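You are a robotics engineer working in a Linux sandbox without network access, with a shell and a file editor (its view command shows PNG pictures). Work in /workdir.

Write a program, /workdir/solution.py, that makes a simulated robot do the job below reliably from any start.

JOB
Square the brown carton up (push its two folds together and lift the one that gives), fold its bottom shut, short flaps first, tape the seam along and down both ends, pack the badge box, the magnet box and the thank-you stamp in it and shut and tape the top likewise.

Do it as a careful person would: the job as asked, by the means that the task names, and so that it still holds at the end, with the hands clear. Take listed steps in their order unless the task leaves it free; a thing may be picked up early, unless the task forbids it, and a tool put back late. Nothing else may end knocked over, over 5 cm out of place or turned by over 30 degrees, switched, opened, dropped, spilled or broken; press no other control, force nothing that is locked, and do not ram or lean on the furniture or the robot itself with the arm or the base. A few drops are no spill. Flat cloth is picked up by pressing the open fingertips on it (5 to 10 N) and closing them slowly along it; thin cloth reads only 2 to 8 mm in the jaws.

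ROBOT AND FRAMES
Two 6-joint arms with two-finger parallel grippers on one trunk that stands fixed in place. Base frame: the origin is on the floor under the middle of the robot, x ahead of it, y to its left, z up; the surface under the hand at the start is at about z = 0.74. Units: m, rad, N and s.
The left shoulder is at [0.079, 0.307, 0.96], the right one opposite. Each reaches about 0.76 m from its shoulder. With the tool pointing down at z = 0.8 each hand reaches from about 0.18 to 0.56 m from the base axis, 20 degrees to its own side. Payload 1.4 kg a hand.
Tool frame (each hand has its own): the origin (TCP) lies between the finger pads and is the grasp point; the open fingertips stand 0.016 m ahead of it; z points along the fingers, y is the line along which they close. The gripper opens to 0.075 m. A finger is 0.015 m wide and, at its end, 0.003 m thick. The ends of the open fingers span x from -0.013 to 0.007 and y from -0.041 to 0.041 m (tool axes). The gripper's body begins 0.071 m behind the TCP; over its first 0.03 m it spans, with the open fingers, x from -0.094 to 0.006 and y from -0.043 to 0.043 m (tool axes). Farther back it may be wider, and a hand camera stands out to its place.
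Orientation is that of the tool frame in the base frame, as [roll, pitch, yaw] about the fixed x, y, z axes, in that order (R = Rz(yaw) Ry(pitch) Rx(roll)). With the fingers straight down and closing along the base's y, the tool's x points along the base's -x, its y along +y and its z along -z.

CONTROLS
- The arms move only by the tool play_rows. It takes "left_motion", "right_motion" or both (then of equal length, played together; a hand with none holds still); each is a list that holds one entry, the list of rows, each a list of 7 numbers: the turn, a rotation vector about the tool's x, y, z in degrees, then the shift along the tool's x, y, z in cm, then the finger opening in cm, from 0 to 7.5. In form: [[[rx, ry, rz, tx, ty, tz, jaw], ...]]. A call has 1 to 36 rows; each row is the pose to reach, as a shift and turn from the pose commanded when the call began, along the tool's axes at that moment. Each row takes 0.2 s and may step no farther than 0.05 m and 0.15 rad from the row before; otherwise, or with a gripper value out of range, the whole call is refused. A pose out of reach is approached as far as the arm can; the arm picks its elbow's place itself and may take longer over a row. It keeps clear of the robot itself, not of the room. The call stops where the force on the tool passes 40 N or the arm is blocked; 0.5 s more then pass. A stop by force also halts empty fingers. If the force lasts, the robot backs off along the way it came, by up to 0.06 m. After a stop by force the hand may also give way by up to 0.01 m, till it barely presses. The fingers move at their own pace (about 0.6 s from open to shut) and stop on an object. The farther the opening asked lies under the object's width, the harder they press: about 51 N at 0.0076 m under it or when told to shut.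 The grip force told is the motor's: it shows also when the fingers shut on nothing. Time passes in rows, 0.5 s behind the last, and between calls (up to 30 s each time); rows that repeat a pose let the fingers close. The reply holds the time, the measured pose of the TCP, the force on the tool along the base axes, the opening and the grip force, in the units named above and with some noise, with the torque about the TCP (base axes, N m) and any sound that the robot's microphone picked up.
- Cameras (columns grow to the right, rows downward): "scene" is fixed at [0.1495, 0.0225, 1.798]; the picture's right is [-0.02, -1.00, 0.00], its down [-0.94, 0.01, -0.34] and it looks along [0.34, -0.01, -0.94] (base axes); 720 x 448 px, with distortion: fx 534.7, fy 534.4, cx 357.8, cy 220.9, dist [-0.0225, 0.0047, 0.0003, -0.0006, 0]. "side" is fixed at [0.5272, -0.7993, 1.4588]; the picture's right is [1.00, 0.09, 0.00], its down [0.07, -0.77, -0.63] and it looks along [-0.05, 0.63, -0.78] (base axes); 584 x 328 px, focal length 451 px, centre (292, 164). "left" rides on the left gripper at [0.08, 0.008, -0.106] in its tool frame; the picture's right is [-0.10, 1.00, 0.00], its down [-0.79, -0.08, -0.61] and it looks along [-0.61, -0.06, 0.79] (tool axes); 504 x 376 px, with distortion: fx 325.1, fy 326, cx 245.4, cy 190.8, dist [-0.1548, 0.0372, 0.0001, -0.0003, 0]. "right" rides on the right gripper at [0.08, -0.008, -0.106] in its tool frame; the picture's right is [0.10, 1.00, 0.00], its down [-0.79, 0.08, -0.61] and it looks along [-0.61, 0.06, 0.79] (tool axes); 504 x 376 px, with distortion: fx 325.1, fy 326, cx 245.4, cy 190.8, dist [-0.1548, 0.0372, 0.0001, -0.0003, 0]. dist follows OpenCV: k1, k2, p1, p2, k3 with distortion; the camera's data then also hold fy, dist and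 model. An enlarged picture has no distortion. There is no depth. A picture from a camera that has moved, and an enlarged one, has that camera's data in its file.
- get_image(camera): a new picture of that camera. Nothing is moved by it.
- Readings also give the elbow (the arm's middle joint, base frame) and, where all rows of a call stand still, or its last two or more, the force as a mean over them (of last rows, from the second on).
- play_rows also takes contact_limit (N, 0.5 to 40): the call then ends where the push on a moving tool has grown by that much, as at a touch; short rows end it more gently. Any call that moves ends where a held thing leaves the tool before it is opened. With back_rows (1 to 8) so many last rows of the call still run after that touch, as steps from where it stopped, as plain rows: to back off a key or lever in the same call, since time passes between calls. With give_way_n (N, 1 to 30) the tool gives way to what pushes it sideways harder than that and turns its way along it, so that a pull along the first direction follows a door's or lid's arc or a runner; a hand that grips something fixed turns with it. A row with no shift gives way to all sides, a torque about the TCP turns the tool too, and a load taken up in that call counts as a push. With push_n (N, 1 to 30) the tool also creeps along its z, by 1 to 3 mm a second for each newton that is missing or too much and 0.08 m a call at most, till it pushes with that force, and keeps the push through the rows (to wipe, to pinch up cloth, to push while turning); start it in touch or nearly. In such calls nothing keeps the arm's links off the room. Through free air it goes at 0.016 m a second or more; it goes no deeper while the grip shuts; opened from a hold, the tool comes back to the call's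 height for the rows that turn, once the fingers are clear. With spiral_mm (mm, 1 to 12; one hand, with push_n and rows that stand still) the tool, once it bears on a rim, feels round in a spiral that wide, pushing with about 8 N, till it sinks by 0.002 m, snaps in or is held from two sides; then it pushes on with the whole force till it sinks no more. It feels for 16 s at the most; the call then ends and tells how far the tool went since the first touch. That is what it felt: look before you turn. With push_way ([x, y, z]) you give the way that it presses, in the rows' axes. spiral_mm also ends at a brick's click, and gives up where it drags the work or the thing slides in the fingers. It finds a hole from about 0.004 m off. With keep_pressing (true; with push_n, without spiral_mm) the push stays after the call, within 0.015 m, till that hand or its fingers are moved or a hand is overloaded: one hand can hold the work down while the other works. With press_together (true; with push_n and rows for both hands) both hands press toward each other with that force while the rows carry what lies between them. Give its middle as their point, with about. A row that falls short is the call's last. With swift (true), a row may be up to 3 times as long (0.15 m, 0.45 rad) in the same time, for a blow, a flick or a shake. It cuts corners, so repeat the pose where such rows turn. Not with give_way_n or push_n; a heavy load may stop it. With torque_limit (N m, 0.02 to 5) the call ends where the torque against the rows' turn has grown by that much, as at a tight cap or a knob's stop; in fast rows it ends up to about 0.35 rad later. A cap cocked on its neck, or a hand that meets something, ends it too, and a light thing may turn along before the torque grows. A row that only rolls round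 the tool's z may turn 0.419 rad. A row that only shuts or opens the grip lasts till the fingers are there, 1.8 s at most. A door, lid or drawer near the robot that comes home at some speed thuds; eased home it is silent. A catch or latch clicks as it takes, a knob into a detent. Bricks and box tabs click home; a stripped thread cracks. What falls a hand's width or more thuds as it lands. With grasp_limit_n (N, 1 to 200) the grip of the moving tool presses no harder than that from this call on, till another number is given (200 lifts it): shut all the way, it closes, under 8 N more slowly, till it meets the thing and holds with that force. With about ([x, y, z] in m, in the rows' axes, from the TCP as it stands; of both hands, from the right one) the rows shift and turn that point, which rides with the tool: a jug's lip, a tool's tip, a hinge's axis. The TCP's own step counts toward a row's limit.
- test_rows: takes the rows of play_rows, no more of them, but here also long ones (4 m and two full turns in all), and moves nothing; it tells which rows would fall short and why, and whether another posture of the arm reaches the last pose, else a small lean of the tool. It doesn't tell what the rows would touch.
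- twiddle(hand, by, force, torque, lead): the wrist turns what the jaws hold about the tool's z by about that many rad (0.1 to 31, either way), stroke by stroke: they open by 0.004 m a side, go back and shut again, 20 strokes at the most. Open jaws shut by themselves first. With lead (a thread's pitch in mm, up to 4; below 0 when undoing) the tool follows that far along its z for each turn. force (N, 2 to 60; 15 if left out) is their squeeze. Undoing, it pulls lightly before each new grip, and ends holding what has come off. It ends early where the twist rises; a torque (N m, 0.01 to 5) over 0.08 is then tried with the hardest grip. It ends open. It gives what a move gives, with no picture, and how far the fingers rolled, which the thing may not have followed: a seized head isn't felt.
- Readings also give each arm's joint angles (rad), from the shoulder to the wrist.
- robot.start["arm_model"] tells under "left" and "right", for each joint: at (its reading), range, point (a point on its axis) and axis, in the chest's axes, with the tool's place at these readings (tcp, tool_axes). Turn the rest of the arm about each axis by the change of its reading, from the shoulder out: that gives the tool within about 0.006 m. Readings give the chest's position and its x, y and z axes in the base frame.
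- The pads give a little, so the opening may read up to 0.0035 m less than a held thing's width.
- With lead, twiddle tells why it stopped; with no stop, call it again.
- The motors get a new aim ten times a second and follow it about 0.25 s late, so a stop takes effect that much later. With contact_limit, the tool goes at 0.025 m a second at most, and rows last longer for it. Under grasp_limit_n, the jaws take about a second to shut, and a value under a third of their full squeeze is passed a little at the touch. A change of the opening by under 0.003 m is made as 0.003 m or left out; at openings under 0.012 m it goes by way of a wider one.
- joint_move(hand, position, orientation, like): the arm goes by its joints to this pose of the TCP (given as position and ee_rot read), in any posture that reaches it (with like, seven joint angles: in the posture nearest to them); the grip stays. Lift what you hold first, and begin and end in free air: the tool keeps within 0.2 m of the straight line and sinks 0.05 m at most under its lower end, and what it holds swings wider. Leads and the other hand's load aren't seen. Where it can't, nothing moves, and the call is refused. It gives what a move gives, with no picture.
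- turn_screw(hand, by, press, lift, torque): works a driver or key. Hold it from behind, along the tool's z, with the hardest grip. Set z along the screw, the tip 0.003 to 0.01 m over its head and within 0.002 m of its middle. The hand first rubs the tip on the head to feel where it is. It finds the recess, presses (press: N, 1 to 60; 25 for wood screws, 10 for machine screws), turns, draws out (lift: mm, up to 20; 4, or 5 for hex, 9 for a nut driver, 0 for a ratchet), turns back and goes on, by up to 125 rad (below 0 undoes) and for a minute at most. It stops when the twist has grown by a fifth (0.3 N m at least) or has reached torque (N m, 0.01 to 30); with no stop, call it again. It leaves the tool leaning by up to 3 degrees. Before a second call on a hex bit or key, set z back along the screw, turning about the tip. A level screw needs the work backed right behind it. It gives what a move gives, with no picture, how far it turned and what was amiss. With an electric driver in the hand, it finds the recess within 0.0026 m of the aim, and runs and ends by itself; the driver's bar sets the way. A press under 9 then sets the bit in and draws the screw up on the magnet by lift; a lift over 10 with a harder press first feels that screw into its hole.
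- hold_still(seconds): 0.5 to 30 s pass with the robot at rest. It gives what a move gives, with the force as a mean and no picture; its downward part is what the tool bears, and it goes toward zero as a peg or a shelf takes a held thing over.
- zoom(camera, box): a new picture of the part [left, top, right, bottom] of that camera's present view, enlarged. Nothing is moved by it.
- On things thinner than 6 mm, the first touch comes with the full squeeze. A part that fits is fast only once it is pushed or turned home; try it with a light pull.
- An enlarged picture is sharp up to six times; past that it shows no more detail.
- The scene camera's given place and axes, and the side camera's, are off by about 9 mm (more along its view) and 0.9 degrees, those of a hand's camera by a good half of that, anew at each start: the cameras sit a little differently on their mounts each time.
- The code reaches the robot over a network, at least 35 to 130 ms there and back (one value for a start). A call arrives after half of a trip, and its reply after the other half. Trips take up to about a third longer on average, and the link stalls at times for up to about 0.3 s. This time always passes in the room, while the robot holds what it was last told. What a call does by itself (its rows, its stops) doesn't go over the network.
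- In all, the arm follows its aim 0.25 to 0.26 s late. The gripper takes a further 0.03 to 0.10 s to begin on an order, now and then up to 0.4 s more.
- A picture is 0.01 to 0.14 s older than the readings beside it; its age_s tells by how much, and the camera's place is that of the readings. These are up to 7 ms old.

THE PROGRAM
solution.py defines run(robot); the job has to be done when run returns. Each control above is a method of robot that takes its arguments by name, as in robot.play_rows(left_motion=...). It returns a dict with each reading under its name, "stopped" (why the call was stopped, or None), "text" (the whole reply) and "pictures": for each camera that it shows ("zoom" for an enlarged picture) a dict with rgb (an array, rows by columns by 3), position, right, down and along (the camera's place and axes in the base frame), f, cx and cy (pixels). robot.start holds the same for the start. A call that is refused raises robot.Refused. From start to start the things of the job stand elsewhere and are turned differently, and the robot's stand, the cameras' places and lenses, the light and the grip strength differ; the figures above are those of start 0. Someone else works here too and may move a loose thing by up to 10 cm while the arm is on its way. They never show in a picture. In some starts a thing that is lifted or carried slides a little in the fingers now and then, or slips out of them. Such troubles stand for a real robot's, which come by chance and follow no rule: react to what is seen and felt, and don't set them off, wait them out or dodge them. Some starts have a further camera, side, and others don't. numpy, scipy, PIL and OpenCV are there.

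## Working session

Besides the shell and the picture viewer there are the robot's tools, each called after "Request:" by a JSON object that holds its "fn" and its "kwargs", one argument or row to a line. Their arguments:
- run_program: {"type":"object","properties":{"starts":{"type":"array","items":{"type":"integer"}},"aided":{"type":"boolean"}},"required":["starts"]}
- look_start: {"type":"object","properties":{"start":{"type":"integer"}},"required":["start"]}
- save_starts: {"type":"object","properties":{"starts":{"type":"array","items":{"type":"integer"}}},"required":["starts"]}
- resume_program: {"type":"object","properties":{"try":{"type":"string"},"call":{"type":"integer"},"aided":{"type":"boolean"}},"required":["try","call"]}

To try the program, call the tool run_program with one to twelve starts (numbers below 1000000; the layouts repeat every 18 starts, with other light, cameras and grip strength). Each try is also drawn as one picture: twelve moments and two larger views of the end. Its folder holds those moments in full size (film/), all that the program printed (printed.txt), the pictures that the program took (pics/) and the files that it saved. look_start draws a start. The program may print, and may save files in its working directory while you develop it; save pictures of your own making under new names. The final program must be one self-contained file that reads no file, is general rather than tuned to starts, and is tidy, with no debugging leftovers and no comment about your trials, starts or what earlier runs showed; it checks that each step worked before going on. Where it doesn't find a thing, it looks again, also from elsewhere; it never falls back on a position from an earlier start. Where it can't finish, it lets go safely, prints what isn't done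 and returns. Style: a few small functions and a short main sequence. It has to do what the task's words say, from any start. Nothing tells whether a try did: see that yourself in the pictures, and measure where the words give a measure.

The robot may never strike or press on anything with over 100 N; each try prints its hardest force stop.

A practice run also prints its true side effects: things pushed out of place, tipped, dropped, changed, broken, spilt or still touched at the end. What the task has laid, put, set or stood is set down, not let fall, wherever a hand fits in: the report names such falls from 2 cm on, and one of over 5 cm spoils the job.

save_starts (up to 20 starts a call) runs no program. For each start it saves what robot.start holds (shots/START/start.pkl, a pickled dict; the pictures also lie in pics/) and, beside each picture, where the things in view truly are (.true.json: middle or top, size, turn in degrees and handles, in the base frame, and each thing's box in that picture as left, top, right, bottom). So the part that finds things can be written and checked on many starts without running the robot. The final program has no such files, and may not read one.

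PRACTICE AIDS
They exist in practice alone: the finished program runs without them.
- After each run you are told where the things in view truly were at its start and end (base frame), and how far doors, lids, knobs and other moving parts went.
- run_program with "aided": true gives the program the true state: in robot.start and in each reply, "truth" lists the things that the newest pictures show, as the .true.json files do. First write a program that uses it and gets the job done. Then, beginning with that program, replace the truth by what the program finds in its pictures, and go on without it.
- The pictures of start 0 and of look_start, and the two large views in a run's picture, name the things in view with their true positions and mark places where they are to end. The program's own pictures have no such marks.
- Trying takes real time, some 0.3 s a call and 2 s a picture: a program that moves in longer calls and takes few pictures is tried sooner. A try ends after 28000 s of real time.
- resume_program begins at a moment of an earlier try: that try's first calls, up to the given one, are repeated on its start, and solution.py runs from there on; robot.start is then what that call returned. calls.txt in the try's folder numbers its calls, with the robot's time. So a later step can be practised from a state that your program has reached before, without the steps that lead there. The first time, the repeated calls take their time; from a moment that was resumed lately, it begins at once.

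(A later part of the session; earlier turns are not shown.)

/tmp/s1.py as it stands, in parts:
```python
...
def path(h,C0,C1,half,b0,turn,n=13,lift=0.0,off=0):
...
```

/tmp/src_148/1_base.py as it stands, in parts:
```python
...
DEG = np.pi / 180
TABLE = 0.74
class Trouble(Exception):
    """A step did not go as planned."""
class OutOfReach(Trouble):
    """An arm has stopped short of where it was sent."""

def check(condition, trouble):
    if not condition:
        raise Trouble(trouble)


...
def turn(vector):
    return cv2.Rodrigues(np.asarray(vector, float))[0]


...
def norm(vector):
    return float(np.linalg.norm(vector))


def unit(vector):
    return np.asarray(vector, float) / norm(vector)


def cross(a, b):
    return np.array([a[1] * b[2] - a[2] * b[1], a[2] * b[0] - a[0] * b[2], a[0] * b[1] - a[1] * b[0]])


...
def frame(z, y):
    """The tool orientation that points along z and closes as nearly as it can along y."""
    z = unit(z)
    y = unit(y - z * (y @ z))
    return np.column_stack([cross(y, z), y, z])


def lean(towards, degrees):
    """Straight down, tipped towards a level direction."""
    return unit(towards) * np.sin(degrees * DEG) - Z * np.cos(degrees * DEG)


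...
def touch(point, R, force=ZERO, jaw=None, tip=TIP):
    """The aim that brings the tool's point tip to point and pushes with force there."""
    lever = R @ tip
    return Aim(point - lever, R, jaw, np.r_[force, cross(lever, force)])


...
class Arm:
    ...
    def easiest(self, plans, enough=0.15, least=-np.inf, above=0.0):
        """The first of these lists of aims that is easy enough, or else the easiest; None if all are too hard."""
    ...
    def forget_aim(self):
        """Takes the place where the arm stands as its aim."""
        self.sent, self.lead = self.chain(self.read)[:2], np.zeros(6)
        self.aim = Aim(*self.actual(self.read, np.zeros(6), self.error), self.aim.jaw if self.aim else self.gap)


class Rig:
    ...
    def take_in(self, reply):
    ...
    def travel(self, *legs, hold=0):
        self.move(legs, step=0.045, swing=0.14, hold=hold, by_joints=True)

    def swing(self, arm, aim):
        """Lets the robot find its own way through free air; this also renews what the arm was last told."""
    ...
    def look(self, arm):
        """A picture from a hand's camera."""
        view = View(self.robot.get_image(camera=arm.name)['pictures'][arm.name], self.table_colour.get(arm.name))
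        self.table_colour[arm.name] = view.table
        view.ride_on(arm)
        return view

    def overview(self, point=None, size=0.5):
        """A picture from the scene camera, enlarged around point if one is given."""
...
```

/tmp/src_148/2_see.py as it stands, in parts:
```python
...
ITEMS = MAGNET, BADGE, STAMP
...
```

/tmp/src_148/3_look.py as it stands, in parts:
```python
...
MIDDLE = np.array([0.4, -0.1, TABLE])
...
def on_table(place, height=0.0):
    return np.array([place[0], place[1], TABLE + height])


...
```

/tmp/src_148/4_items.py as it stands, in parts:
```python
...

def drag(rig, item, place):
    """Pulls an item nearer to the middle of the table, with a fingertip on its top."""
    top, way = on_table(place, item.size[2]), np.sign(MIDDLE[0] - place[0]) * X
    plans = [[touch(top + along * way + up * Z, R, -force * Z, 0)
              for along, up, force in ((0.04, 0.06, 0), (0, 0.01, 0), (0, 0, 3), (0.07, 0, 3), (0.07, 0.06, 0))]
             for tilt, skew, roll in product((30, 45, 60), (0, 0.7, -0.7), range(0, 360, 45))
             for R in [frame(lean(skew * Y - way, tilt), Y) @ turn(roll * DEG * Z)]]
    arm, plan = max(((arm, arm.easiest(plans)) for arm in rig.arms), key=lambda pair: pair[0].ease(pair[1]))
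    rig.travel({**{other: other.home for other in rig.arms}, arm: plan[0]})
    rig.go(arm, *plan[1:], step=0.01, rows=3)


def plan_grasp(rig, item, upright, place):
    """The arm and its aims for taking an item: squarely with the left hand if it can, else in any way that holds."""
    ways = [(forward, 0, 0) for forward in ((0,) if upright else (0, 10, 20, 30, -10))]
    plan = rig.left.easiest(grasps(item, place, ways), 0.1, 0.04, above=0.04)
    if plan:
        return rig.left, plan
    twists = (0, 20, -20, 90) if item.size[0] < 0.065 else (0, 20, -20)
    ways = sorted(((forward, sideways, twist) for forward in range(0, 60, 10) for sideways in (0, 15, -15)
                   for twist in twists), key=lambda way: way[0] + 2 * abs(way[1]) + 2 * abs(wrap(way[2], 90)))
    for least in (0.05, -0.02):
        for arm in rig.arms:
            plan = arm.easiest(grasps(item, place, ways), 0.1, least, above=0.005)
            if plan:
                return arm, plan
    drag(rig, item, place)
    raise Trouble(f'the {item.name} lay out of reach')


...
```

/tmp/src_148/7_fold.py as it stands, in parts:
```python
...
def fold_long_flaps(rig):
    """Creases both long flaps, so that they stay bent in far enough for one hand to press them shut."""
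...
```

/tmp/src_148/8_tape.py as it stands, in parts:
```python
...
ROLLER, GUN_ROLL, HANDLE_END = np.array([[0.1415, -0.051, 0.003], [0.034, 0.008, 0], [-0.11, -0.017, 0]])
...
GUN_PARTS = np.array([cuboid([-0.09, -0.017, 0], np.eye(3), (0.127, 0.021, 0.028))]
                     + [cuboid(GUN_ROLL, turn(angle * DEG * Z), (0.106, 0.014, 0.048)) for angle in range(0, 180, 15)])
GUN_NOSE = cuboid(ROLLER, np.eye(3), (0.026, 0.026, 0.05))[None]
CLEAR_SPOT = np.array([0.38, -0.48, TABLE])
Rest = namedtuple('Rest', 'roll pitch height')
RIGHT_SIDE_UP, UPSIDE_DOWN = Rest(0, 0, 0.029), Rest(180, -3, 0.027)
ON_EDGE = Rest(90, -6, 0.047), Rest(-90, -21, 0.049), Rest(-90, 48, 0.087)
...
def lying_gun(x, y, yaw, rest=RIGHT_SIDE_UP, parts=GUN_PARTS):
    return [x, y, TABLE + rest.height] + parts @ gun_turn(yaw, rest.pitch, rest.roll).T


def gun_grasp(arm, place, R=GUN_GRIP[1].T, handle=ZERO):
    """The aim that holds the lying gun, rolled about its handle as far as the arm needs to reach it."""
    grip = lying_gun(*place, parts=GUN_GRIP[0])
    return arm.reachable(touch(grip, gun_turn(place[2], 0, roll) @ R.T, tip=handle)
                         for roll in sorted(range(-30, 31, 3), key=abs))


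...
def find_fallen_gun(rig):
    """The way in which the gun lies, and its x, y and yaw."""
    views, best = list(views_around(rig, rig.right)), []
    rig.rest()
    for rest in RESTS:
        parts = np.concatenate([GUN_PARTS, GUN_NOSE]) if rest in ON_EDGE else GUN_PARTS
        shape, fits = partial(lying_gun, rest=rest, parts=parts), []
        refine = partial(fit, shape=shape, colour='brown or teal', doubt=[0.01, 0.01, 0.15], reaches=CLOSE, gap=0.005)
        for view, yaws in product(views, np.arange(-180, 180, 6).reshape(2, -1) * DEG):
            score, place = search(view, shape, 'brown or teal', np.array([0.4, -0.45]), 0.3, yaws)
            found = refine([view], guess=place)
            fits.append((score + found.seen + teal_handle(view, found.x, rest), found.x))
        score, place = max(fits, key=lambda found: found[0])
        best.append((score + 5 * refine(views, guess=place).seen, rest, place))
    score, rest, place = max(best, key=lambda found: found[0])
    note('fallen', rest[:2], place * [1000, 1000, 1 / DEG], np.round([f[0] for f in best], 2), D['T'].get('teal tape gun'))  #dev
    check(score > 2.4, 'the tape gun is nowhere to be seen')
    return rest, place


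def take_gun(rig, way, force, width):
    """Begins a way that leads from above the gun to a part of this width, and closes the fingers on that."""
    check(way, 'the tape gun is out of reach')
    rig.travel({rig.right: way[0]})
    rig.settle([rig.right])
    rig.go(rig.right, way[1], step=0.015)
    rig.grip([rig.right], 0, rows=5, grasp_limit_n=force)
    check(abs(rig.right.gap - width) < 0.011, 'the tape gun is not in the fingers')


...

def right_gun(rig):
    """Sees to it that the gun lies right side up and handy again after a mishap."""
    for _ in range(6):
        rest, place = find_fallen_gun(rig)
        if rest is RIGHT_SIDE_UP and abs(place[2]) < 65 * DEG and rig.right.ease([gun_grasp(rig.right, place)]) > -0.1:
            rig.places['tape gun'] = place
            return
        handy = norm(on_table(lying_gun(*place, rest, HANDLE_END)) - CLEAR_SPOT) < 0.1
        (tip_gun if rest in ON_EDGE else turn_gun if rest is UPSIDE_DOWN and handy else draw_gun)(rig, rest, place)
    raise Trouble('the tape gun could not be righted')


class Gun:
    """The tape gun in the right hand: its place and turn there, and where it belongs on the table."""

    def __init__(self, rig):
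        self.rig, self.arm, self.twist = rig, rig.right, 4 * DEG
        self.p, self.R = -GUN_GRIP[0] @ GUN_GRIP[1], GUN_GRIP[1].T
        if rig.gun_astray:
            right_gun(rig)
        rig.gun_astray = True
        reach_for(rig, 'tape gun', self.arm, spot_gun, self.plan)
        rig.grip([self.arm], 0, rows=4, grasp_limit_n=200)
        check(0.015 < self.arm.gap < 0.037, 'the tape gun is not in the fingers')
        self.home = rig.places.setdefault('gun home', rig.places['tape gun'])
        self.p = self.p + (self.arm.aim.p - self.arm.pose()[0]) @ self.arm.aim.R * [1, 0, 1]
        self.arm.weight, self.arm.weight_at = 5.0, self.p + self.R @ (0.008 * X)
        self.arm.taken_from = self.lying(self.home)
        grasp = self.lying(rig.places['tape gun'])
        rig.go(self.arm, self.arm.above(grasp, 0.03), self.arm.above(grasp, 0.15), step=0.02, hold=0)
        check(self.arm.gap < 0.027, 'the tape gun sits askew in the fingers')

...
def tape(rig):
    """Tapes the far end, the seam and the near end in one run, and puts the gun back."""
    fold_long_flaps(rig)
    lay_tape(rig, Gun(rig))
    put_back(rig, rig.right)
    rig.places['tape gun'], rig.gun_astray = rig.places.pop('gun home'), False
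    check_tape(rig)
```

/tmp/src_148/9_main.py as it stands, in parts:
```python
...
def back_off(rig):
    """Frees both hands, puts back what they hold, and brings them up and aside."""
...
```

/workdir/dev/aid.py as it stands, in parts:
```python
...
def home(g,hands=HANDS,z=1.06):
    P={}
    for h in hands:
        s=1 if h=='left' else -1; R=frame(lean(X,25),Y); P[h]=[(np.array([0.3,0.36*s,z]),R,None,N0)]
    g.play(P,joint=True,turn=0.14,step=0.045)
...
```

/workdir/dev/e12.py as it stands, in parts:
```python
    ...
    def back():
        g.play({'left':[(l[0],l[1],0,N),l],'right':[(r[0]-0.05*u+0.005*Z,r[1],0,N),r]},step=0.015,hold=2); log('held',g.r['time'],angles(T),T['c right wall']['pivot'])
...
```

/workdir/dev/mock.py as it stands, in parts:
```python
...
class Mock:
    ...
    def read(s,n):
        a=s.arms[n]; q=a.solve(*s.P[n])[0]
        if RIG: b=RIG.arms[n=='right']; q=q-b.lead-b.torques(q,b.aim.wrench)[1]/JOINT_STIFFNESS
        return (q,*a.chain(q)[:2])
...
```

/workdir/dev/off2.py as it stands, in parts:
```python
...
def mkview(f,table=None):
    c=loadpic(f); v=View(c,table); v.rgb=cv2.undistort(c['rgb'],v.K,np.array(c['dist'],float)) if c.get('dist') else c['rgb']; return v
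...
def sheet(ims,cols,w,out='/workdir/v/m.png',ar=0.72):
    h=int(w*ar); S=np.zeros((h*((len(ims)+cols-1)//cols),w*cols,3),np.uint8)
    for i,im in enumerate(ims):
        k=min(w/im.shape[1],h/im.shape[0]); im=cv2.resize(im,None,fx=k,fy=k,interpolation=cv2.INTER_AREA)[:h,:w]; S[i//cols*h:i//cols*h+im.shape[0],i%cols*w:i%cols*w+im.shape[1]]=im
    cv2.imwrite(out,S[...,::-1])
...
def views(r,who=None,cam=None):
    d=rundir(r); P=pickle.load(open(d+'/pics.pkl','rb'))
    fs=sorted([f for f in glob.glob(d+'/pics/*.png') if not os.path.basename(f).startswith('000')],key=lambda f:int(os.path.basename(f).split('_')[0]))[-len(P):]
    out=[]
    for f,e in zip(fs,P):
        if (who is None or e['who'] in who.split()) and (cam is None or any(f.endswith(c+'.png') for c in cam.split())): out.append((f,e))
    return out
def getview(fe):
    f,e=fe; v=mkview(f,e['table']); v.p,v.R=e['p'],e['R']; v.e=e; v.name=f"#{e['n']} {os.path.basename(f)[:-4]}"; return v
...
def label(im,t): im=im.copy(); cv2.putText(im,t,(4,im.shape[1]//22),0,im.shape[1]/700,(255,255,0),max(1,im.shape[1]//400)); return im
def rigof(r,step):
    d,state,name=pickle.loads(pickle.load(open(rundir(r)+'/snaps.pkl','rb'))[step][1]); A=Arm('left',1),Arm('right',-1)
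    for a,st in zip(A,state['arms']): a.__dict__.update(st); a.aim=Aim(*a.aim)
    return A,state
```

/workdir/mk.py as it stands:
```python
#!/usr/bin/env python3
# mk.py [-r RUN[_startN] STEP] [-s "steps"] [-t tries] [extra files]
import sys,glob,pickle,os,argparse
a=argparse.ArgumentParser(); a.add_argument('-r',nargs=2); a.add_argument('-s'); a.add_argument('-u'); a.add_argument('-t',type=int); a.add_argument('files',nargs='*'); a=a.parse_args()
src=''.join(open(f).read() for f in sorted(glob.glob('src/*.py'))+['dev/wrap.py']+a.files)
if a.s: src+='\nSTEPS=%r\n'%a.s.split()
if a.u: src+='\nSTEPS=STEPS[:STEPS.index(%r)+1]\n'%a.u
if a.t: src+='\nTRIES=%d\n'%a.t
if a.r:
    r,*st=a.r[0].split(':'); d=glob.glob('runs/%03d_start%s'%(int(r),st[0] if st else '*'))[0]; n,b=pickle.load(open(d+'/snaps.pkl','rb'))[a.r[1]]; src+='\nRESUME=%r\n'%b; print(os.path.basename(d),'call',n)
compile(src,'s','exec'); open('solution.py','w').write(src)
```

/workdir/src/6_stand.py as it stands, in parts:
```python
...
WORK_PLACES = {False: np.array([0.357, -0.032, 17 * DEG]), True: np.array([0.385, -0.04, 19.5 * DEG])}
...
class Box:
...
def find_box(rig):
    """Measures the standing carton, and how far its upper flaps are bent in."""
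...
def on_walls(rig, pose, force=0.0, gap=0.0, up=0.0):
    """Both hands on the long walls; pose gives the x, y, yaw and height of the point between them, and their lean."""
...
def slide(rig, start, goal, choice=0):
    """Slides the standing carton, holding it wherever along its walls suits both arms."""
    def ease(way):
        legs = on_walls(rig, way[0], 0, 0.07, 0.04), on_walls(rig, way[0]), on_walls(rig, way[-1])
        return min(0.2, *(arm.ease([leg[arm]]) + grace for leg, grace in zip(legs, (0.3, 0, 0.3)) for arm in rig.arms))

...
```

Request:
{"fn": "run_program", "kwargs": {
  "starts": [114,119,123],
  "aided": true
}}

```text
start 114: the program ran to its end; ended at 51 s after 63 calls; force stops 0; side effects: none; picture: runs/149_start114/film.png
truly, at the start (base frame, m): brown carton middle [0.393, -0.212, 0.742], turned -94.0 degrees; badge box middle [0.285, 0.066, 0.755], turned 67.0 degrees; brown carton inside top [0.348, -0.209, 0.818], turned -94.0 degrees; magnet box middle [0.387, 0.064, 0.757], turned 105.0 degrees; thank-you stamp middle [0.496, 0.074, 0.752], turned -113.0 degrees; brown carton back wall middle [0.383, -0.361, 0.751], turned to 178.0 degrees (shut 90.0, open 0.0); brown carton back bottom flap middle [0.294, -0.355, 0.751], turned to 0.0 degrees (shut 90.0, open 0.0); brown carton back top flap middle [0.471, -0.367, 0.751], turned to 0.0 degrees (shut 90.0, open 0.0); brown carton front bottom flap middle [0.304, -0.206, 0.742], turned to 0.0 degrees (shut 90.0, open 0.0); brown carton left wall middle [0.395, -0.177, 0.748], turned to 2.0 degrees (shut 90.0, open 0.0); brown carton left bottom flap middle [0.31, -0.171, 0.748], turned to 0.0 degrees (shut 90.0, open 0.0); brown carton front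 top flap middle [0.481, -0.218, 0.742], turned to 0.0 degrees (shut 90.0, open 0.0); brown carton left top flap middle [0.48, -0.182, 0.748], turned to 0.0 degrees (shut 90.0, open 0.0); teal tape gun middle [0.404, -0.586, 0.769], turned 10.0 degrees; leaflet middle [0.749, -0.25, 0.873], turned -90.0 degrees
truly, at the end (base frame, m): brown carton middle [0.393, -0.212, 0.742], turned -94.0 degrees; badge box middle [0.285, 0.066, 0.755], turned 67.0 degrees; brown carton inside top [0.348, -0.209, 0.818], turned -94.0 degrees; magnet box middle [0.387, 0.064, 0.757], turned 105.0 degrees; thank-you stamp middle [0.496, 0.074, 0.752], turned -113.0 degrees; brown carton back bottom flap middle [0.294, -0.355, 0.751], turned to 0.0 degrees (shut 90.0, open 0.0); brown carton back wall middle [0.383, -0.361, 0.751], turned to 178.0 degrees (shut 90.0, open 0.0); brown carton front bottom flap middle [0.304, -0.206, 0.742], turned to 0.0 degrees (shut 90.0, open 0.0); brown carton back top flap middle [0.471, -0.367, 0.751], turned to 0.0 degrees (shut 90.0, open 0.0); brown carton left bottom flap middle [0.31, -0.171, 0.748], turned to 0.0 degrees (shut 90.0, open 0.0); teal tape gun middle [0.404, -0.586, 0.769], turned 10.0 degrees; brown carton left wall middle [0.395, -0.177, 0.748], turned to 2.0 degrees (shut 90.0, open 0.0); brown carton front top flap middle [0.481, -0.218, 0.742], turned to 0.0 degrees (shut 90.0, open 0.0); brown carton left top flap middle [0.48, -0.182, 0.748], turned to 0.0 degrees (shut 90.0, open 0.0)
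truly, parts that move: brown carton back wall turns from 90 (shut) to 0 (open) degrees: 178 at the start, 178 to 178 on the way, 178 at the end; brown carton back bottom flap turns from 90 (shut) to 0 (open) degrees: 0 at the start, 0 to 0 on the way, 0 at the end; brown carton back top flap turns from 90 (shut) to 0 (open) degrees: 0 at the start, 0 to 0 on the way, 0 at the end; brown carton front bottom flap turns from 90 (shut) to 0 (open) degrees: 0 at the start, 0 to 0 on the way, 0 at the end; brown carton left wall turns from 90 (shut) to 0 (open) degrees: 2 at the start, 2 to 2 on the way, 2 at the end; brown carton left bottom flap turns from 90 (shut) to 0 (open) degrees: 0 at the start, 0 to 0 on the way, 0 at the end; brown carton front top flap turns from 90 (shut) to 0 (open) degrees: 0 at the start, 0 to 0 on the way, 0 at the end; brown carton left top flap turns from 90 (shut) to 0 (open) degrees: 0 at the start, 0 to 0 on the way, 0 at the end

start 119: the program ran to its end; ended at 51 s after 63 calls; force stops 0; side effects: none; picture: runs/149_start119/film.png
truly, at the start (base frame, m): badge box middle [0.312, 0.106, 0.755], turned -67.0 degrees; brown carton inside top [0.258, -0.126, 0.818], turned -87.0 degrees; magnet box middle [0.463, 0.123, 0.757], turned 70.0 degrees; thank-you stamp middle [0.556, 0.092, 0.752], turned 66.0 degrees; brown carton left wall middle [0.301, -0.088, 0.748], turned to 2.0 degrees (shut 90.0, open 0.0); brown carton left bottom flap middle [0.216, -0.093, 0.748], turned to 0.0 degrees (shut 90.0, open 0.0); brown carton front bottom flap middle [0.214, -0.128, 0.742], turned to 0.0 degrees (shut 90.0, open 0.0); brown carton left top flap middle [0.386, -0.084, 0.748], turned to 0.0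 degrees (shut 90.0, open 0.0); brown carton back wall middle [0.31, -0.273, 0.751], turned to 178.0 degrees (shut 90.0, open 0.0); brown carton front top flap middle [0.392, -0.119, 0.742], turned to 0.0 degrees (shut 90.0, open 0.0); brown carton back bottom flap middle [0.222, -0.278, 0.751], turned to 0.0 degrees (shut 90.0, open 0.0); brown carton back top flap middle [0.399, -0.269, 0.751], turned to 0.0 degrees (shut 90.0, open 0.0)
truly, at the end (base frame, m): brown carton middle [0.303, -0.123, 0.742], turned -87.0 degrees; badge box middle [0.312, 0.106, 0.755], turned -67.0 degrees; brown carton inside top [0.258, -0.126, 0.818], turned -87.0 degrees; magnet box middle [0.463, 0.123, 0.757], turned 70.0 degrees; thank-you stamp middle [0.556, 0.092, 0.752], turned 66.0 degrees; brown carton back wall middle [0.31, -0.273, 0.751], turned to 178.0 degrees (shut 90.0, open 0.0); brown carton back bottom flap middle [0.222, -0.278, 0.751], turned to 0.0 degrees (shut 90.0, open 0.0); brown carton back top flap middle [0.399, -0.269, 0.751], turned to 0.0 degrees (shut 90.0, open 0.0); teal tape gun middle [0.46, -0.54, 0.769], turned -5.0 degrees; brown carton front bottom flap middle [0.214, -0.128, 0.742], turned to 0.0 degrees (shut 90.0, open 0.0); brown carton front top flap middle [0.392, -0.119, 0.742], turned to 0.0 degrees (shut 90.0, open 0.0); brown carton left wall middle [0.301, -0.088, 0.748], turned to 2.0 degrees (shut 90.0, open 0.0); brown carton left bottom flap middle [0.216, -0.093, 0.748], turned to 0.0 degrees (shut 90.0, open 0.0); brown carton left top flap middle [0.386, -0.084, 0.748], turned to 0.0 degrees (shut 90.0, open 0.0)
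truly, parts that move: brown carton left wall turns from 90 (shut) to 0 (open) degrees: 2 at the start, 2 to 2 on the way, 2 at the end; brown carton left bottom flap turns from 90 (shut) to 0 (open) degrees: 0 at the start, 0 to 0 on the way, 0 at the end; brown carton front bottom flap turns from 90 (shut) to 0 (open) degrees: 0 at the start, 0 to 0 on the way, 0 at the end; brown carton left top flap turns from 90 (shut) to 0 (open) degrees: 0 at the start, 0 to 0 on the way, 0 at the end; brown carton back wall turns from 90 (shut) to 0 (open) degrees: 178 at the start, 178 to 178 on the way, 178 at the end; brown carton front top flap turns from 90 (shut) to 0 (open) degrees: 0 at the start, 0 to 0 on the way, 0 at the end; brown carton back bottom flap turns from 90 (shut) to 0 (open) degrees: 0 at the start, 0 to 0 on the way, 0 at the end; brown carton back top flap turns from 90 (shut) to 0 (open) degrees: 0 at the start, 0 to 0 on the way, 0 at the end

start 123: the program ran to its end; ended at 51 s after 63 calls; force stops 0; side effects: none; picture: runs/149_start123/film.png
truly, at the start (base frame, m): brown carton middle [0.33, -0.055, 0.742], turned -84.0 degrees; badge box middle [0.413, 0.148, 0.755], turned 78.0 degrees; brown carton inside top [0.286, -0.06, 0.818], turned -84.0 degrees; magnet box middle [0.611, 0.205, 0.757], turned 142.0 degrees; thank-you stamp middle [0.498, 0.107, 0.752], turned 74.0 degrees; brown carton left bottom flap middle [0.242, -0.029, 0.748], turned to 0.0 degrees (shut 90.0, open 0.0); brown carton front bottom flap middle [0.242, -0.064, 0.742], turned to 0.0 degrees (shut 90.0, open 0.0); brown carton left wall middle [0.326, -0.02, 0.748], turned to 2.0 degrees (shut 90.0, open 0.0); brown carton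 back bottom flap middle [0.258, -0.213, 0.751], turned to 0.0 degrees (shut 90.0, open 0.0); brown carton back wall middle [0.346, -0.204, 0.751], turned to 178.0 degrees (shut 90.0, open 0.0); brown carton left top flap middle [0.411, -0.011, 0.748], turned to 0.0 degrees (shut 90.0, open 0.0); brown carton right bottom flap middle [0.266, -0.248, 0.744], turned to -0.0 degrees (shut 90.0, open 0.0); brown carton front top flap middle [0.418, -0.045, 0.742], turned to 0.0 degrees (shut 90.0, open 0.0); brown carton right wall middle [0.35, -0.239, 0.744], turned to 2.0 degrees (shut 90.0, open 0.0); brown carton back top flap middle [0.435, -0.194, 0.751], turned to 0.0 degrees (shut 90.0, open 0.0); brown carton right top flap middle [0.435, -0.229, 0.744], turned to -0.0 degrees (shut 90.0, open 0.0)
truly, at the end (base frame, m): brown carton middle [0.33, -0.055, 0.742], turned -84.0 degrees; badge box middle [0.413, 0.148, 0.755], turned 78.0 degrees; brown carton inside top [0.286, -0.06, 0.818], turned -84.0 degrees; magnet box middle [0.611, 0.205, 0.757], turned 142.0 degrees; thank-you stamp middle [0.498, 0.107, 0.752], turned 74.0 degrees; brown carton right bottom flap middle [0.266, -0.248, 0.744], turned to -0.0 degrees (shut 90.0, open 0.0); brown carton back bottom flap middle [0.258, -0.213, 0.751], turned to 0.0 degrees (shut 90.0, open 0.0); brown carton right wall middle [0.35, -0.239, 0.744], turned to 2.0 degrees (shut 90.0, open 0.0); teal tape gun middle [0.449, -0.467, 0.769], turned -13.0 degrees; brown carton back wall middle [0.346, -0.204, 0.751], turned to 178.0 degrees (shut 90.0, open 0.0); brown carton right top flap middle [0.435, -0.229, 0.744], turned to -0.0 degrees (shut 90.0, open 0.0); brown carton back top flap middle [0.435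, -0.194, 0.751], turned to 0.0 degrees (shut 90.0, open 0.0)
truly, parts that move: brown carton left bottom flap turns from 90 (shut) to 0 (open) degrees: 0 at the start, 0 to 0 on the way, 0 at the end; brown carton front bottom flap turns from 90 (shut) to 0 (open) degrees: 0 at the start, 0 to 0 on the way, 0 at the end; brown carton left wall turns from 90 (shut) to 0 (open) degrees: 2 at the start, 2 to 2 on the way, 2 at the end; brown carton back bottom flap turns from 90 (shut) to 0 (open) degrees: 0 at the start, 0 to 0 on the way, 0 at the end; brown carton back wall turns from 90 (shut) to 0 (open) degrees: 178 at the start, 178 to 178 on the way, 178 at the end; brown carton left top flap turns from 90 (shut) to 0 (open) degrees: 0 at the start, 0 to 0 on the way, 0 at the end; brown carton right bottom flap turns from 90 (shut) to 0 (open) degrees: -0 at the start, -0 to -0 on the way, -0 at the end; brown carton front top flap turns from 90 (shut) to 0 (open) degrees: 0 at the start, 0 to 0 on the way, 0 at the end
```

```bash
cd /workdir && cat > dev/x_late.py <<'E'

def late(rig):
    D['n']=CALL
    rig.upright, rig.short_flaps, rig.packed, rig.gun_astray = True, 95, [i.name for i in ITEMS], True
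    rig.places['carton']=WORK_PLACES[True]; rig.places['gun home']=np.array(HOME)
    rig.take_in(rig.robot.start)
    for arm in rig.arms:
        arm.aim=None; arm.forget_aim(); rig.swing(arm, arm.aim)
    rig.overview(np.array([0.45,-0.05,0.8]),0.7); rig.look(rig.right); rig.look(rig.left)
    back_off(rig)
    rig.overview(np.array([0.45,-0.05,0.8]),0.7)
E
printf 'CALL=456\nHOME=[0.404,-0.586,0.17]\n' > /tmp/c114.py; printf 'CALL=451\nHOME=[0.46,-0.54,-0.087]\n' > /tmp/c119.py; ./mk.py -r 149:114 end -s late -t 1 dev/x_late.py /tmp/c114.py; sed -n '452,458p' runs/148_start114/calls.txt
```

```text
149_start114 call 63
452 731.5 s play_rows
453 731.6 s zoom
454 736.2 s play_rows
455 736.2 s zoom
456 738.8 s play_rows
457 739.6 s joint_move
458 740.4 s joint_move
```

Request:
{"fn": "resume_program", "kwargs": {
  "try": "148_start114",
  "call": 456,
  "aided": true
}}

```text
start 114: the program ran to its end; ended at 751 s after 13 calls; force stops 0; side effects: none; picture: runs/150_start114/film.png
truly, at the start (base frame, m): brown carton middle [0.393, -0.212, 0.742], turned -94.0 degrees; badge box middle [0.285, 0.066, 0.755], turned 67.0 degrees; brown carton inside top [0.348, -0.209, 0.818], turned -94.0 degrees; magnet box middle [0.387, 0.064, 0.757], turned 105.0 degrees; thank-you stamp middle [0.496, 0.074, 0.752], turned -113.0 degrees; brown carton back wall middle [0.383, -0.361, 0.751], turned to 178.0 degrees (shut 90.0, open 0.0); brown carton back bottom flap middle [0.294, -0.355, 0.751], turned to 0.0 degrees (shut 90.0, open 0.0); brown carton back top flap middle [0.471, -0.367, 0.751], turned to 0.0 degrees (shut 90.0, open 0.0); brown carton front bottom flap middle [0.304, -0.206, 0.742], turned to 0.0 degrees (shut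 90.0, open 0.0); brown carton left wall middle [0.395, -0.177, 0.748], turned to 2.0 degrees (shut 90.0, open 0.0); brown carton left bottom flap middle [0.31, -0.171, 0.748], turned to 0.0 degrees (shut 90.0, open 0.0); brown carton front top flap middle [0.481, -0.218, 0.742], turned to 0.0 degrees (shut 90.0, open 0.0); brown carton left top flap middle [0.48, -0.182, 0.748], turned to 0.0 degrees (shut 90.0, open 0.0); teal tape gun middle [0.404, -0.586, 0.769], turned 10.0 degrees; leaflet middle [0.749, -0.25, 0.873], turned -90.0 degrees
truly, at the end (base frame, m): brown carton middle [0.356, 0.028, 0.792], turned 20.0 degrees; badge box middle [0.388, -0.019, 0.761], turned 19.0 degrees; brown carton inside top [0.382, -0.044, 0.748], turned 20.0 degrees; magnet box middle [0.409, -0.075, 0.763], turned -161.0 degrees; thank-you stamp middle [0.383, -0.014, 0.788], turned -161.0 degrees; brown carton back top flap middle [0.404, -0.085, 0.866], turned to 53.1 degrees (shut 90.0, open 0.0); brown carton left top flap middle [0.315, -0.066, 0.836], turned to 94.5 degrees (shut 90.0, open 0.0); brown carton left wall middle [0.28, -0.08, 0.792], turned to 87.4 degrees (shut 90.0, open 0.0); brown carton back wall middle [0.414, -0.114, 0.792], turned to 92.6 degrees (shut 90.0, open 0.0); brown carton front top flap middle [0.366, 0.0, 0.866], turned to 53.1 degrees (shut 90.0, open 0.0); brown carton left bottom flap middle [0.315, -0.066, 0.748], turned to 93.5 degrees (shut 90.0, open 0.0); brown carton back bottom flap middle [0.401, -0.078, 0.742], turned to 90.2 degrees (shut 90.0, open 0.0)
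truly, parts that move: brown carton back wall turns from 90 (shut) to 0 (open) degrees: 178 at the start, 45 to 178 on the way, 92.6 at the end; brown carton back bottom flap turns from 90 (shut) to 0 (open) degrees: 0 at the start, -22.1 to 90.6 on the way, 90.2 at the end; brown carton back top flap turns from 90 (shut) to 0 (open) degrees: 0 at the start, -3.2 to 90.4 on the way, 53.1 at the end; brown carton front bottom flap turns from 90 (shut) to 0 (open) degrees: 0 at the start, -1.4 to 90.5 on the way, 90.2 at the end; brown carton left wall turns from 90 (shut) to 0 (open) degrees: 2 at the start, 2 to 135 on the way, 87.4 at the end; brown carton left bottom flap turns from 90 (shut) to 0 (open) degrees: 0 at the start, 0 to 166.2 on the way, 93.5 at the end; brown carton front top flap turns from 90 (shut) to 0 (open) degrees: 0 at the start, -1.1 to 90.4 on the way, 53.1 at the end; brown carton left top flap turns from 90 (shut) to 0 (open) degrees: 0 at the start, 0 to 165.5 on the way, 94.5 at the end
```

```bash
cd /workdir && cut -c1-230 runs/150_start114/log.txt; cat > /tmp/a7.py <<'E'
exec(open('dev/off2.py').read())
V=views('150:114'); ims=[label(getview(fe).rgb,os.path.basename(fe[0])) for fe in V]
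print([round(x,3) for x in V[0][1]['T']['teal tape gun']['centre']], V[0][1]['T']['teal tape gun'])
fs=sorted(glob.glob('runs/148_start114/pics/5*scene.png'))[:2]
ims+=[label(mkview(f).rgb,os.path.basename(f)) for f in fs]
sheet(ims,3,520,ar=0.75)
E
python3 /tmp/a7.py; ls runs/148_start114/pics | grep png | sed -n '58,80p' | tr '\n' ' '
```

```text
== late #63 51s 
#457 740s late |l[352 -61 850] e[2 -3 3]1d F[-1 0 3] g75 
#458 740s late |l[352 -61 851] e[2 -3 3]1d F[-2 2 2] g75 |r[423 -160 1101] e[0 0 0]0d F[0 0 0] g0 
#459 pic scene late
#460 pic right late
#461 pic left late
#462 742s let_go |l[352 -61 851] e[3 -3 4]1d F[-1 1 4] g75 |r[423 -160 1101] e[0 0 0]0d F[0 1 0] g0 C[387 -39 792] el90 az20 W87 B94/?/90/90 T94/92/84/83
#463 743s let_go |l[352 -61 851] e[3 -3 4]1d F[-2 1 4] g75 |r[423 -160 1101] e[0 0 0]0d F[1 0 0] g10 C[387 -39 792] el90 az20 W87 B94/?/90/90 T94/92/83/83
#464 744s withdraw |l[357 -65 859] e[4 -4 7]2d F[0 1 2] g75 |r[423 -160 1101] e[0 0 0]0d F[0 0 0] g10 C[387 -39 792] el90 az20 W87 B94/?/90/90 T94/92/78/75
#465 746s withdraw |l[345 -51 884] e[4 0 -1]0d F[2 -2 -1] g75 |r[437 -181 1125] e[16 -3 -4]7d F[-3 2 -2] g10 q[-11 25 66 87 22 41] dq[0 0 -1 -7 0 0] sent[-11 26 66 88 23 40] C[386 -39 792] el90 az19 W87 B94/?/90/90 T94/92/53/53
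#466 748s withdraw |l[345 -49 984] e[4 2 1]1d F[1 0 -1] g75 |r[505 -192 1219] e[80 -13 -9]41d F[-1 1 1] g10 q[-10 40 20 84 22 41] dq[0 -4 8 -46 0 0] sent[-11 42 16 85 23 40] C[386 -39 792] el90 az19 W87 B94/?/90/90 T94/92/53/53
#467 749s back_off |r[505 -192 1219] e[81 -13 -9]41d F[0 0 0] g10 q[-10 40 20 84 22 41] dq[0 -4 8 -46 0 0] sent[-11 42 16 85 23 40] C[386 -39 792] el90 az19 W87 B94/?/90/90 T94/92/53/53
#468 751s back_off C[386 -39 792] el90 az19 W87 B94/?/90/90 T94/92/53/53
#469 pic scene late
== end #469 751s C[386 -39 792] el90 az19 W87 B94/?/90/90 T94/92/53/53
[0.655, 0.01, 0.769] {'name': 'teal tape gun', 'centre': [0.655, 0.01, 0.769], 'size': [0.307, 0.125, 0.058], 'yaw': -121.0, 'tilt': 0, 'foot_top_z': [0.74, 0.798], 'handles': [[0.687, 0.099, 0.769]]}
334_left.png 335_right.png 337_zoom.png 348_zoom.png 358_zoom.png 359_zoom.png 360_zoom.png 362_left.png 375_zoom.png 376_zoom.png 378_left.png 380_left.png 387_zoom.png 397_zoom.png 407_zoom.png 408_zoom.png 410_left.png 418_zoom.png 426_zoom.png 428_left.png 435_zoom.png 443_zoom.png 454_zoom.png 
```

View /workdir/v/m.png

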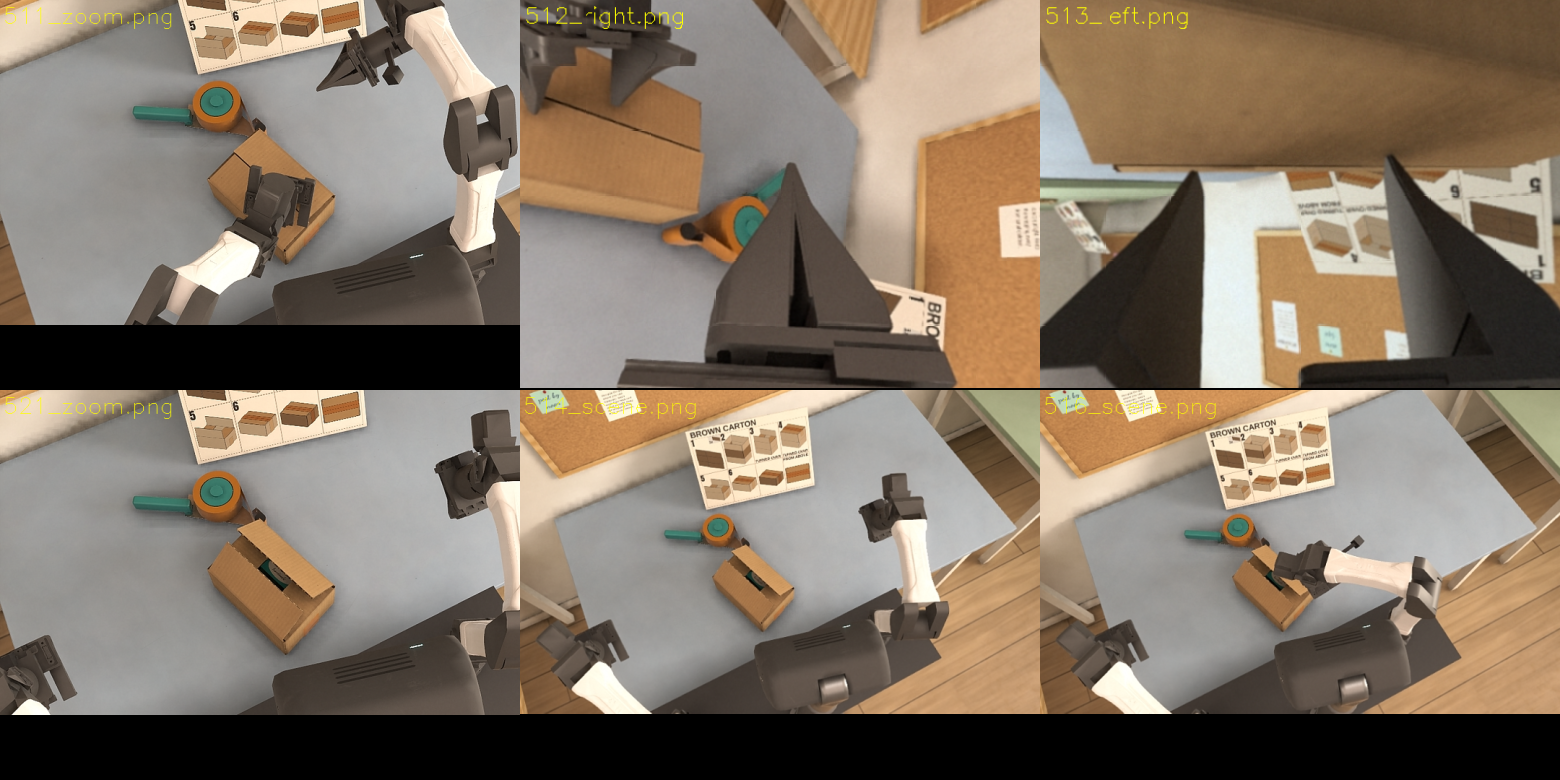

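```bash
cd /workdir && cat > /tmp/e2.py <<'E'
def sub(p,a,b):
    s=open(p).read(); assert s.count(a)==1,(p,a,s.count(a)); open(p,'w').write(s.replace(a,b))
p='src/4_items.py'
s=open(p).read(); a=s.index('def drag('); b=s.index('def plan_grasp')
open(p,'w').write(s[:a]+'''def drag(rig, arms, top, shift, force):
    """Pulls a thing nearer with a fingertip on its top, using whichever of these arms has it easiest."""
    way = unit(shift)
    plans = [[touch(top + share * shift + up * Z, R, -push * Z, 0)
              for share, up, push in ((0.6, 0.06, 0), (0, 0.01, 0), (0, 0, force), (1, 0, force), (1, 0.06, 0))]
             for tilt, skew, roll in product((30, 45, 60, 70), (0, 0.7, -0.7), range(0, 360, 45))
             for R in [frame(lean(skew * cross(Z, way) - way, tilt), cross(Z, way)) @ turn(roll * DEG * Z)]]
    arm, plan = max(((arm, arm.easiest(plans)) for arm in arms), key=lambda pair: pair[0].ease(pair[1]))
    rig.travel({**{other: other.home for other in rig.arms}, arm: plan[0]})
    rig.go(arm, *plan[1:], step=0.01, rows=3)


'''+s[b:])
sub(p,"    drag(rig, item, place)\n","    drag(rig, rig.arms, on_table(place, item.size[2]), np.sign(MIDDLE[0] - place[0]) * 0.07 * X, 3)\n")
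p='src/8_tape.py'
sub(p,"np.array([0.4, -0.45]), 0.3, yaws)","np.array([0.45, -0.27]), 0.48, yaws)")
sub(p,'''    """Begins a way that leads from above the gun to a part of this width, and closes the fingers on that."""
    check(way, 'the tape gun is out of reach')
''','''    """Begins a way that leads from above the gun to a part of this width, and closes the fingers on that."""
    if not way:
        raise OutOfReach('the tape gun is out of reach')
''')
s=open(p).read(); a=s.index('def right_gun('); b=s.index('class Gun:')
open(p,'w').write(s[:a]+'''def pull_gun(rig, rest, place):
    """Pulls the gun towards the right arm, with a fingertip on its roll."""
    roll = lying_gun(*place, rest, GUN_PARTS[1:])
    top = on_table(roll.mean((0, 1)), roll[..., 2].max() - TABLE)
    drag(rig, [rig.right], top, 0.12 * unit(on_table(rig.right.shoulder) - on_table(top)), 12)


def right_gun(rig):
    """Sees to it that the gun lies right side up and handy again after a mishap."""
    for _ in range(8):
        rest, place = find_fallen_gun(rig)
        clear = place[1] < -0.3
        if clear and rest is RIGHT_SIDE_UP and abs(place[2]) < 65 * DEG \\
                and rig.right.ease([gun_grasp(rig.right, place)]) > -0.1:
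            rig.places['tape gun'] = place
            return
        if not clear and rig.places['carton'][1] < CARTON_ASIDE[1] - 0.05:
            slide(rig, find_box(rig).place, CARTON_ASIDE)
            continue
        handy = norm(on_table(lying_gun(*place, rest, HANDLE_END)) - CLEAR_SPOT) < 0.1
        remedy = tip_gun if rest in ON_EDGE else turn_gun if rest is UPSIDE_DOWN and handy else draw_gun
        try:
            remedy(rig, rest, place)
        except OutOfReach:
            if rig.right.gap < 0.06 and norm(rig.right.aim.p - rig.right.home.p) > 0.01:
                raise
            pull_gun(rig, rest, place)
    raise Trouble('the tape gun could not be righted')


'''+s[b:])
sub(p,"CLEAR_SPOT = np.array([0.38, -0.48, TABLE])\n","CLEAR_SPOT, CARTON_ASIDE = np.array([[0.38, -0.48, TABLE], [0.37, 0.13, 15 * DEG]])\n")
sub(p,'''        if rig.gun_astray:
            right_gun(rig)
        rig.gun_astray = True
''','''        rig.gun_astray = True
''')
sub(p,'''and puts the gun back."""
    fold_long_flaps(rig)
''','''and puts the gun back."""
    if rig.gun_astray:
        right_gun(rig)
    fold_long_flaps(rig)
''')
E
python3 /tmp/e2.py; cat > /tmp/a8.py <<'E'
exec(open('dev/off2.py').read())
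A,st=rigof('149:114','end'); L,R=A
class Fake: pass
rig=Fake(); rig.left,rig.right=rig.arms=A
for a in A: a.aim=a.home
def show(*a,**k): pass
rig.travel=show
def go(arm,*aims,**k): print(arm.name,[round(arm.ease([a]),2) for a in aims],aims[0].R[:,2],aims[0].R[:,0])
rig.go=go
for x,y in ((0.655,0.01),(0.68,0.05),(0.68,0.12),(0.55,0.15),(0.68,-0.5),(0.6,-0.75)):
    pull_gun(rig,RIGHT_SIDE_UP,np.array([x,y,-121*DEG]))
for up in (True,False):
    rig.upright=up; rig.places={}
    def carry(rig,poses): print(np.round(poses[0],2),[[round(a.ease([on_walls(rig,p,0,g,u)[a]]),2) for a in A] for p,g,u in ((poses[0],0,0),(poses[-1],0,0),(poses[-1],0.07,0.04))])
    slide(rig,WORK_PLACES[up],CARTON_ASIDE); slide(rig,CARTON_ASIDE,WORK_PLACES[up])
E
python3 /tmp/a8.py
```

```text
right [np.float64(0.57), np.float64(0.58), np.float64(0.6), np.float64(0.59)] [ 0.639  0.303 -0.707] [ 0.428 -0.904  0.   ]
right [np.float64(0.41), np.float64(0.42), np.float64(0.59), np.float64(0.58)] [ 0.627  0.326 -0.707] [ 0.461 -0.887  0.   ]
right [np.float64(0.52), np.float64(0.47), np.float64(0.47), np.float64(0.56)] [ 0.731  0.464 -0.5  ] [ 0.536 -0.844  0.   ]
right [np.float64(0.35), np.float64(0.37), np.float64(0.61), np.float64(0.6)] [ 0.377  0.328 -0.866] [ 0.656 -0.755  0.   ]
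right [np.float64(0.57), np.float64(0.58), np.float64(0.59), np.float64(0.59)] [ 0.66  -0.253 -0.707] [-0.358 -0.934  0.   ]
right [np.float64(0.47), np.float64(0.45), np.float64(0.47), np.float64(0.56)] [ 0.64  -0.584 -0.5  ] [-0.674 -0.739  0.   ]
[ 0.38 -0.04  0.34  0.07 25.  ] [[np.float64(0.3), np.float64(0.82)], [np.float64(0.25), np.float64(0.88)], [np.float64(0.28), np.float64(0.96)]]
[ 0.37  0.13  0.26  0.07 25.  ] [[np.float64(0.25), np.float64(0.88)], [np.float64(0.3), np.float64(0.82)], [np.float64(0.27), np.float64(0.77)]]
[ 0.36 -0.03  0.3   0.15 25.  ] [[np.float64(0.53), np.float64(0.81)], [np.float64(0.53), np.float64(0.87)], [np.float64(0.78), np.float64(0.96)]]
[ 0.37  0.13  0.26  0.15 25.  ] [[np.float64(0.53), np.float64(0.87)], [np.float64(0.53), np.float64(0.81)], [np.float64(0.62), np.float64(0.66)]]
```

```bash
cd /workdir && cat > /tmp/e3.py <<'E'
def sub(p,a,b):
    s=open(p).read(); assert s.count(a)==1,(p,a,s.count(a)); open(p,'w').write(s.replace(a,b))
p='src/8_tape.py'
sub(p,"raise OutOfReach('the tape gun is out of reach')","raise NoGrip('the tape gun cannot be gripped where it lies')")
sub(p,'''        except OutOfReach:
            if rig.right.gap < 0.06 and norm(rig.right.aim.p - rig.right.home.p) > 0.01:
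                raise
''','''        except NoGrip:
''')
sub(p,"Pulls the gun towards the right arm, with","Pulls the gun towards the clear spot, with")
sub(p,"0.12 * unit(on_table(rig.right.shoulder) - on_table(top))","0.12 * unit(CLEAR_SPOT - on_table(top))")
sub('src/1_base.py','''def check(condition''','''class NoGrip(Trouble):
    """No way to take hold of a thing is within reach."""


def check(condition''')
E
python3 /tmp/e3.py; python3 /tmp/a8.py | head -6; sed -i '/rig.overview\|rig.look/d' dev/x_late.py; ./mk.py -r 149:114 end -s "late tape2" -t 4 dev/x_late.py /tmp/c114.py
```

```text
right [np.float64(0.27), np.float64(0.29), np.float64(0.43), np.float64(0.43)] [ 0.453  0.211 -0.866] [-0.223  0.968  0.119]
right [np.float64(0.16), np.float64(0.17), np.float64(0.67), np.float64(0.84)] [ 0.642  0.296 -0.707] [ 0.192 -0.955 -0.226]
right [np.float64(0.27), np.float64(0.28), np.float64(0.22), np.float64(0.21)] [ 0.765  0.406 -0.5  ] [ 0.588 -0.756  0.286]
right [np.float64(0.27), np.float64(0.28), np.float64(0.43), np.float64(0.42)] [ 0.383  0.322 -0.866] [-0.467  0.876  0.119]
right [np.float64(0.41), np.float64(0.42), np.float64(0.38), np.float64(0.38)] [ 0.695 -0.128 -0.707] [-0.181 -0.983  0.   ]
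right [np.float64(0.27), np.float64(0.27), np.float64(0.42), np.float64(0.9)] [ 0.492 -0.713 -0.5  ] [ 0.381  0.693 -0.612]
149_start114 call 63
```

Request:
{"fn": "resume_program", "kwargs": {
  "try": "148_start114",
  "call": 456,
  "aided": true
}}

```text
start 114: the program ran to its end; ended at 931 s after 101 calls; force stops 0; side effects: order tape gun is still touched; picture: runs/151_start114/film.png
truly, at the start (base frame, m): brown carton middle [0.393, -0.212, 0.742], turned -94.0 degrees; badge box middle [0.285, 0.066, 0.755], turned 67.0 degrees; brown carton inside top [0.348, -0.209, 0.818], turned -94.0 degrees; magnet box middle [0.387, 0.064, 0.757], turned 105.0 degrees; thank-you stamp middle [0.496, 0.074, 0.752], turned -113.0 degrees; brown carton back wall middle [0.383, -0.361, 0.751], turned to 178.0 degrees (shut 90.0, open 0.0); brown carton back bottom flap middle [0.294, -0.355, 0.751], turned to 0.0 degrees (shut 90.0, open 0.0); brown carton back top flap middle [0.471, -0.367, 0.751], turned to 0.0 degrees (shut 90.0, open 0.0); brown carton front bottom flap middle [0.304, -0.206, 0.742], turned to 0.0 degrees (shut 90.0, open 0.0); brown carton left wall middle [0.395, -0.177, 0.748], turned to 2.0 degrees (shut 90.0, open 0.0); brown carton left bottom flap middle [0.31, -0.171, 0.748], turned to 0.0 degrees (shut 90.0, open 0.0); brown carton front top flap middle [0.481, -0.218, 0.742], turned to 0.0 degrees (shut 90.0, open 0.0); brown carton left top flap middle [0.48, -0.182, 0.748], turned to 0.0 degrees (shut 90.0, open 0.0); teal tape gun middle [0.404, -0.586, 0.769], turned 10.0 degrees; leaflet middle [0.749, -0.25, 0.873], turned -90.0 degrees
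truly, at the end (base frame, m): brown carton middle [0.34, 0.216, 0.792], turned 15.0 degrees; badge box middle [0.369, 0.159, 0.761], turned 16.0 degrees; brown carton inside top [0.36, 0.142, 0.748], turned 15.0 degrees; magnet box middle [0.389, 0.102, 0.763], turned -161.0 degrees; thank-you stamp middle [0.365, 0.163, 0.788], turned -164.0 degrees; teal tape gun middle [0.252, -0.393, 1.038], turned -96.0 degrees; brown carton front top flap middle [0.348, 0.187, 0.866], turned to 53.1 degrees (shut 90.0, open 0.0); brown carton left top flap middle [0.291, 0.126, 0.836], turned to 94.4 degrees (shut 90.0, open 0.0); brown carton right top flap middle [0.435, 0.16, 0.838], turned to 92.1 degrees (shut 90.0, open 0.0); brown carton back top flap middle [0.378, 0.099, 0.866], turned to 53.2 degrees (shut 90.0, open 0.0); brown carton left wall middle [0.255, 0.114, 0.792], turned to 87.4 degrees (shut 90.0, open 0.0); brown carton right wall middle [0.471, 0.171, 0.792], turned to 87.4 degrees (shut 90.0, open 0.0); brown carton right bottom flap middle [0.435, 0.16, 0.746], turned to 89.8 degrees (shut 90.0, open 0.0); brown carton back wall middle [0.386, 0.069, 0.792], turned to 92.6 degrees (shut 90.0, open 0.0); brown carton back bottom flap middle [0.376, 0.106, 0.742], turned to 90.1 degrees (shut 90.0, open 0.0)
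truly, parts that move: brown carton back wall turns from 90 (shut) to 0 (open) degrees: 178 at the start, 92.6 to 178 on the way, 92.6 at the end; brown carton back bottom flap turns from 90 (shut) to 0 (open) degrees: 0 at the start, 0 to 90.2 on the way, 90.1 at the end; brown carton back top flap turns from 90 (shut) to 0 (open) degrees: 0 at the start, 0 to 90.4 on the way, 53.2 at the end; brown carton front bottom flap turns from 90 (shut) to 0 (open) degrees: 0 at the start, 0 to 90.2 on the way, 90.1 at the end; brown carton left wall turns from 90 (shut) to 0 (open) degrees: 2 at the start, 2 to 87.4 on the way, 87.4 at the end; brown carton left bottom flap turns from 90 (shut) to 0 (open) degrees: 0 at the start, 0 to 0 on the way, 0 at the end; brown carton front top flap turns from 90 (shut) to 0 (open) degrees: 0 at the start, 0 to 90.4 on the way, 53.1 at the end; brown carton left top flap turns from 90 (shut) to 0 (open) degrees: 0 at the start, 0 to 94.5 on the way, 94.4 at the end
tape: stopped in row 9 (right hand): the held thing left the tool; the commanded pose is now the measured one
tape: the carton is not between the hands
tape: the tape gun is nowhere to be seen
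tape: the tape gun is nowhere to be seen
```

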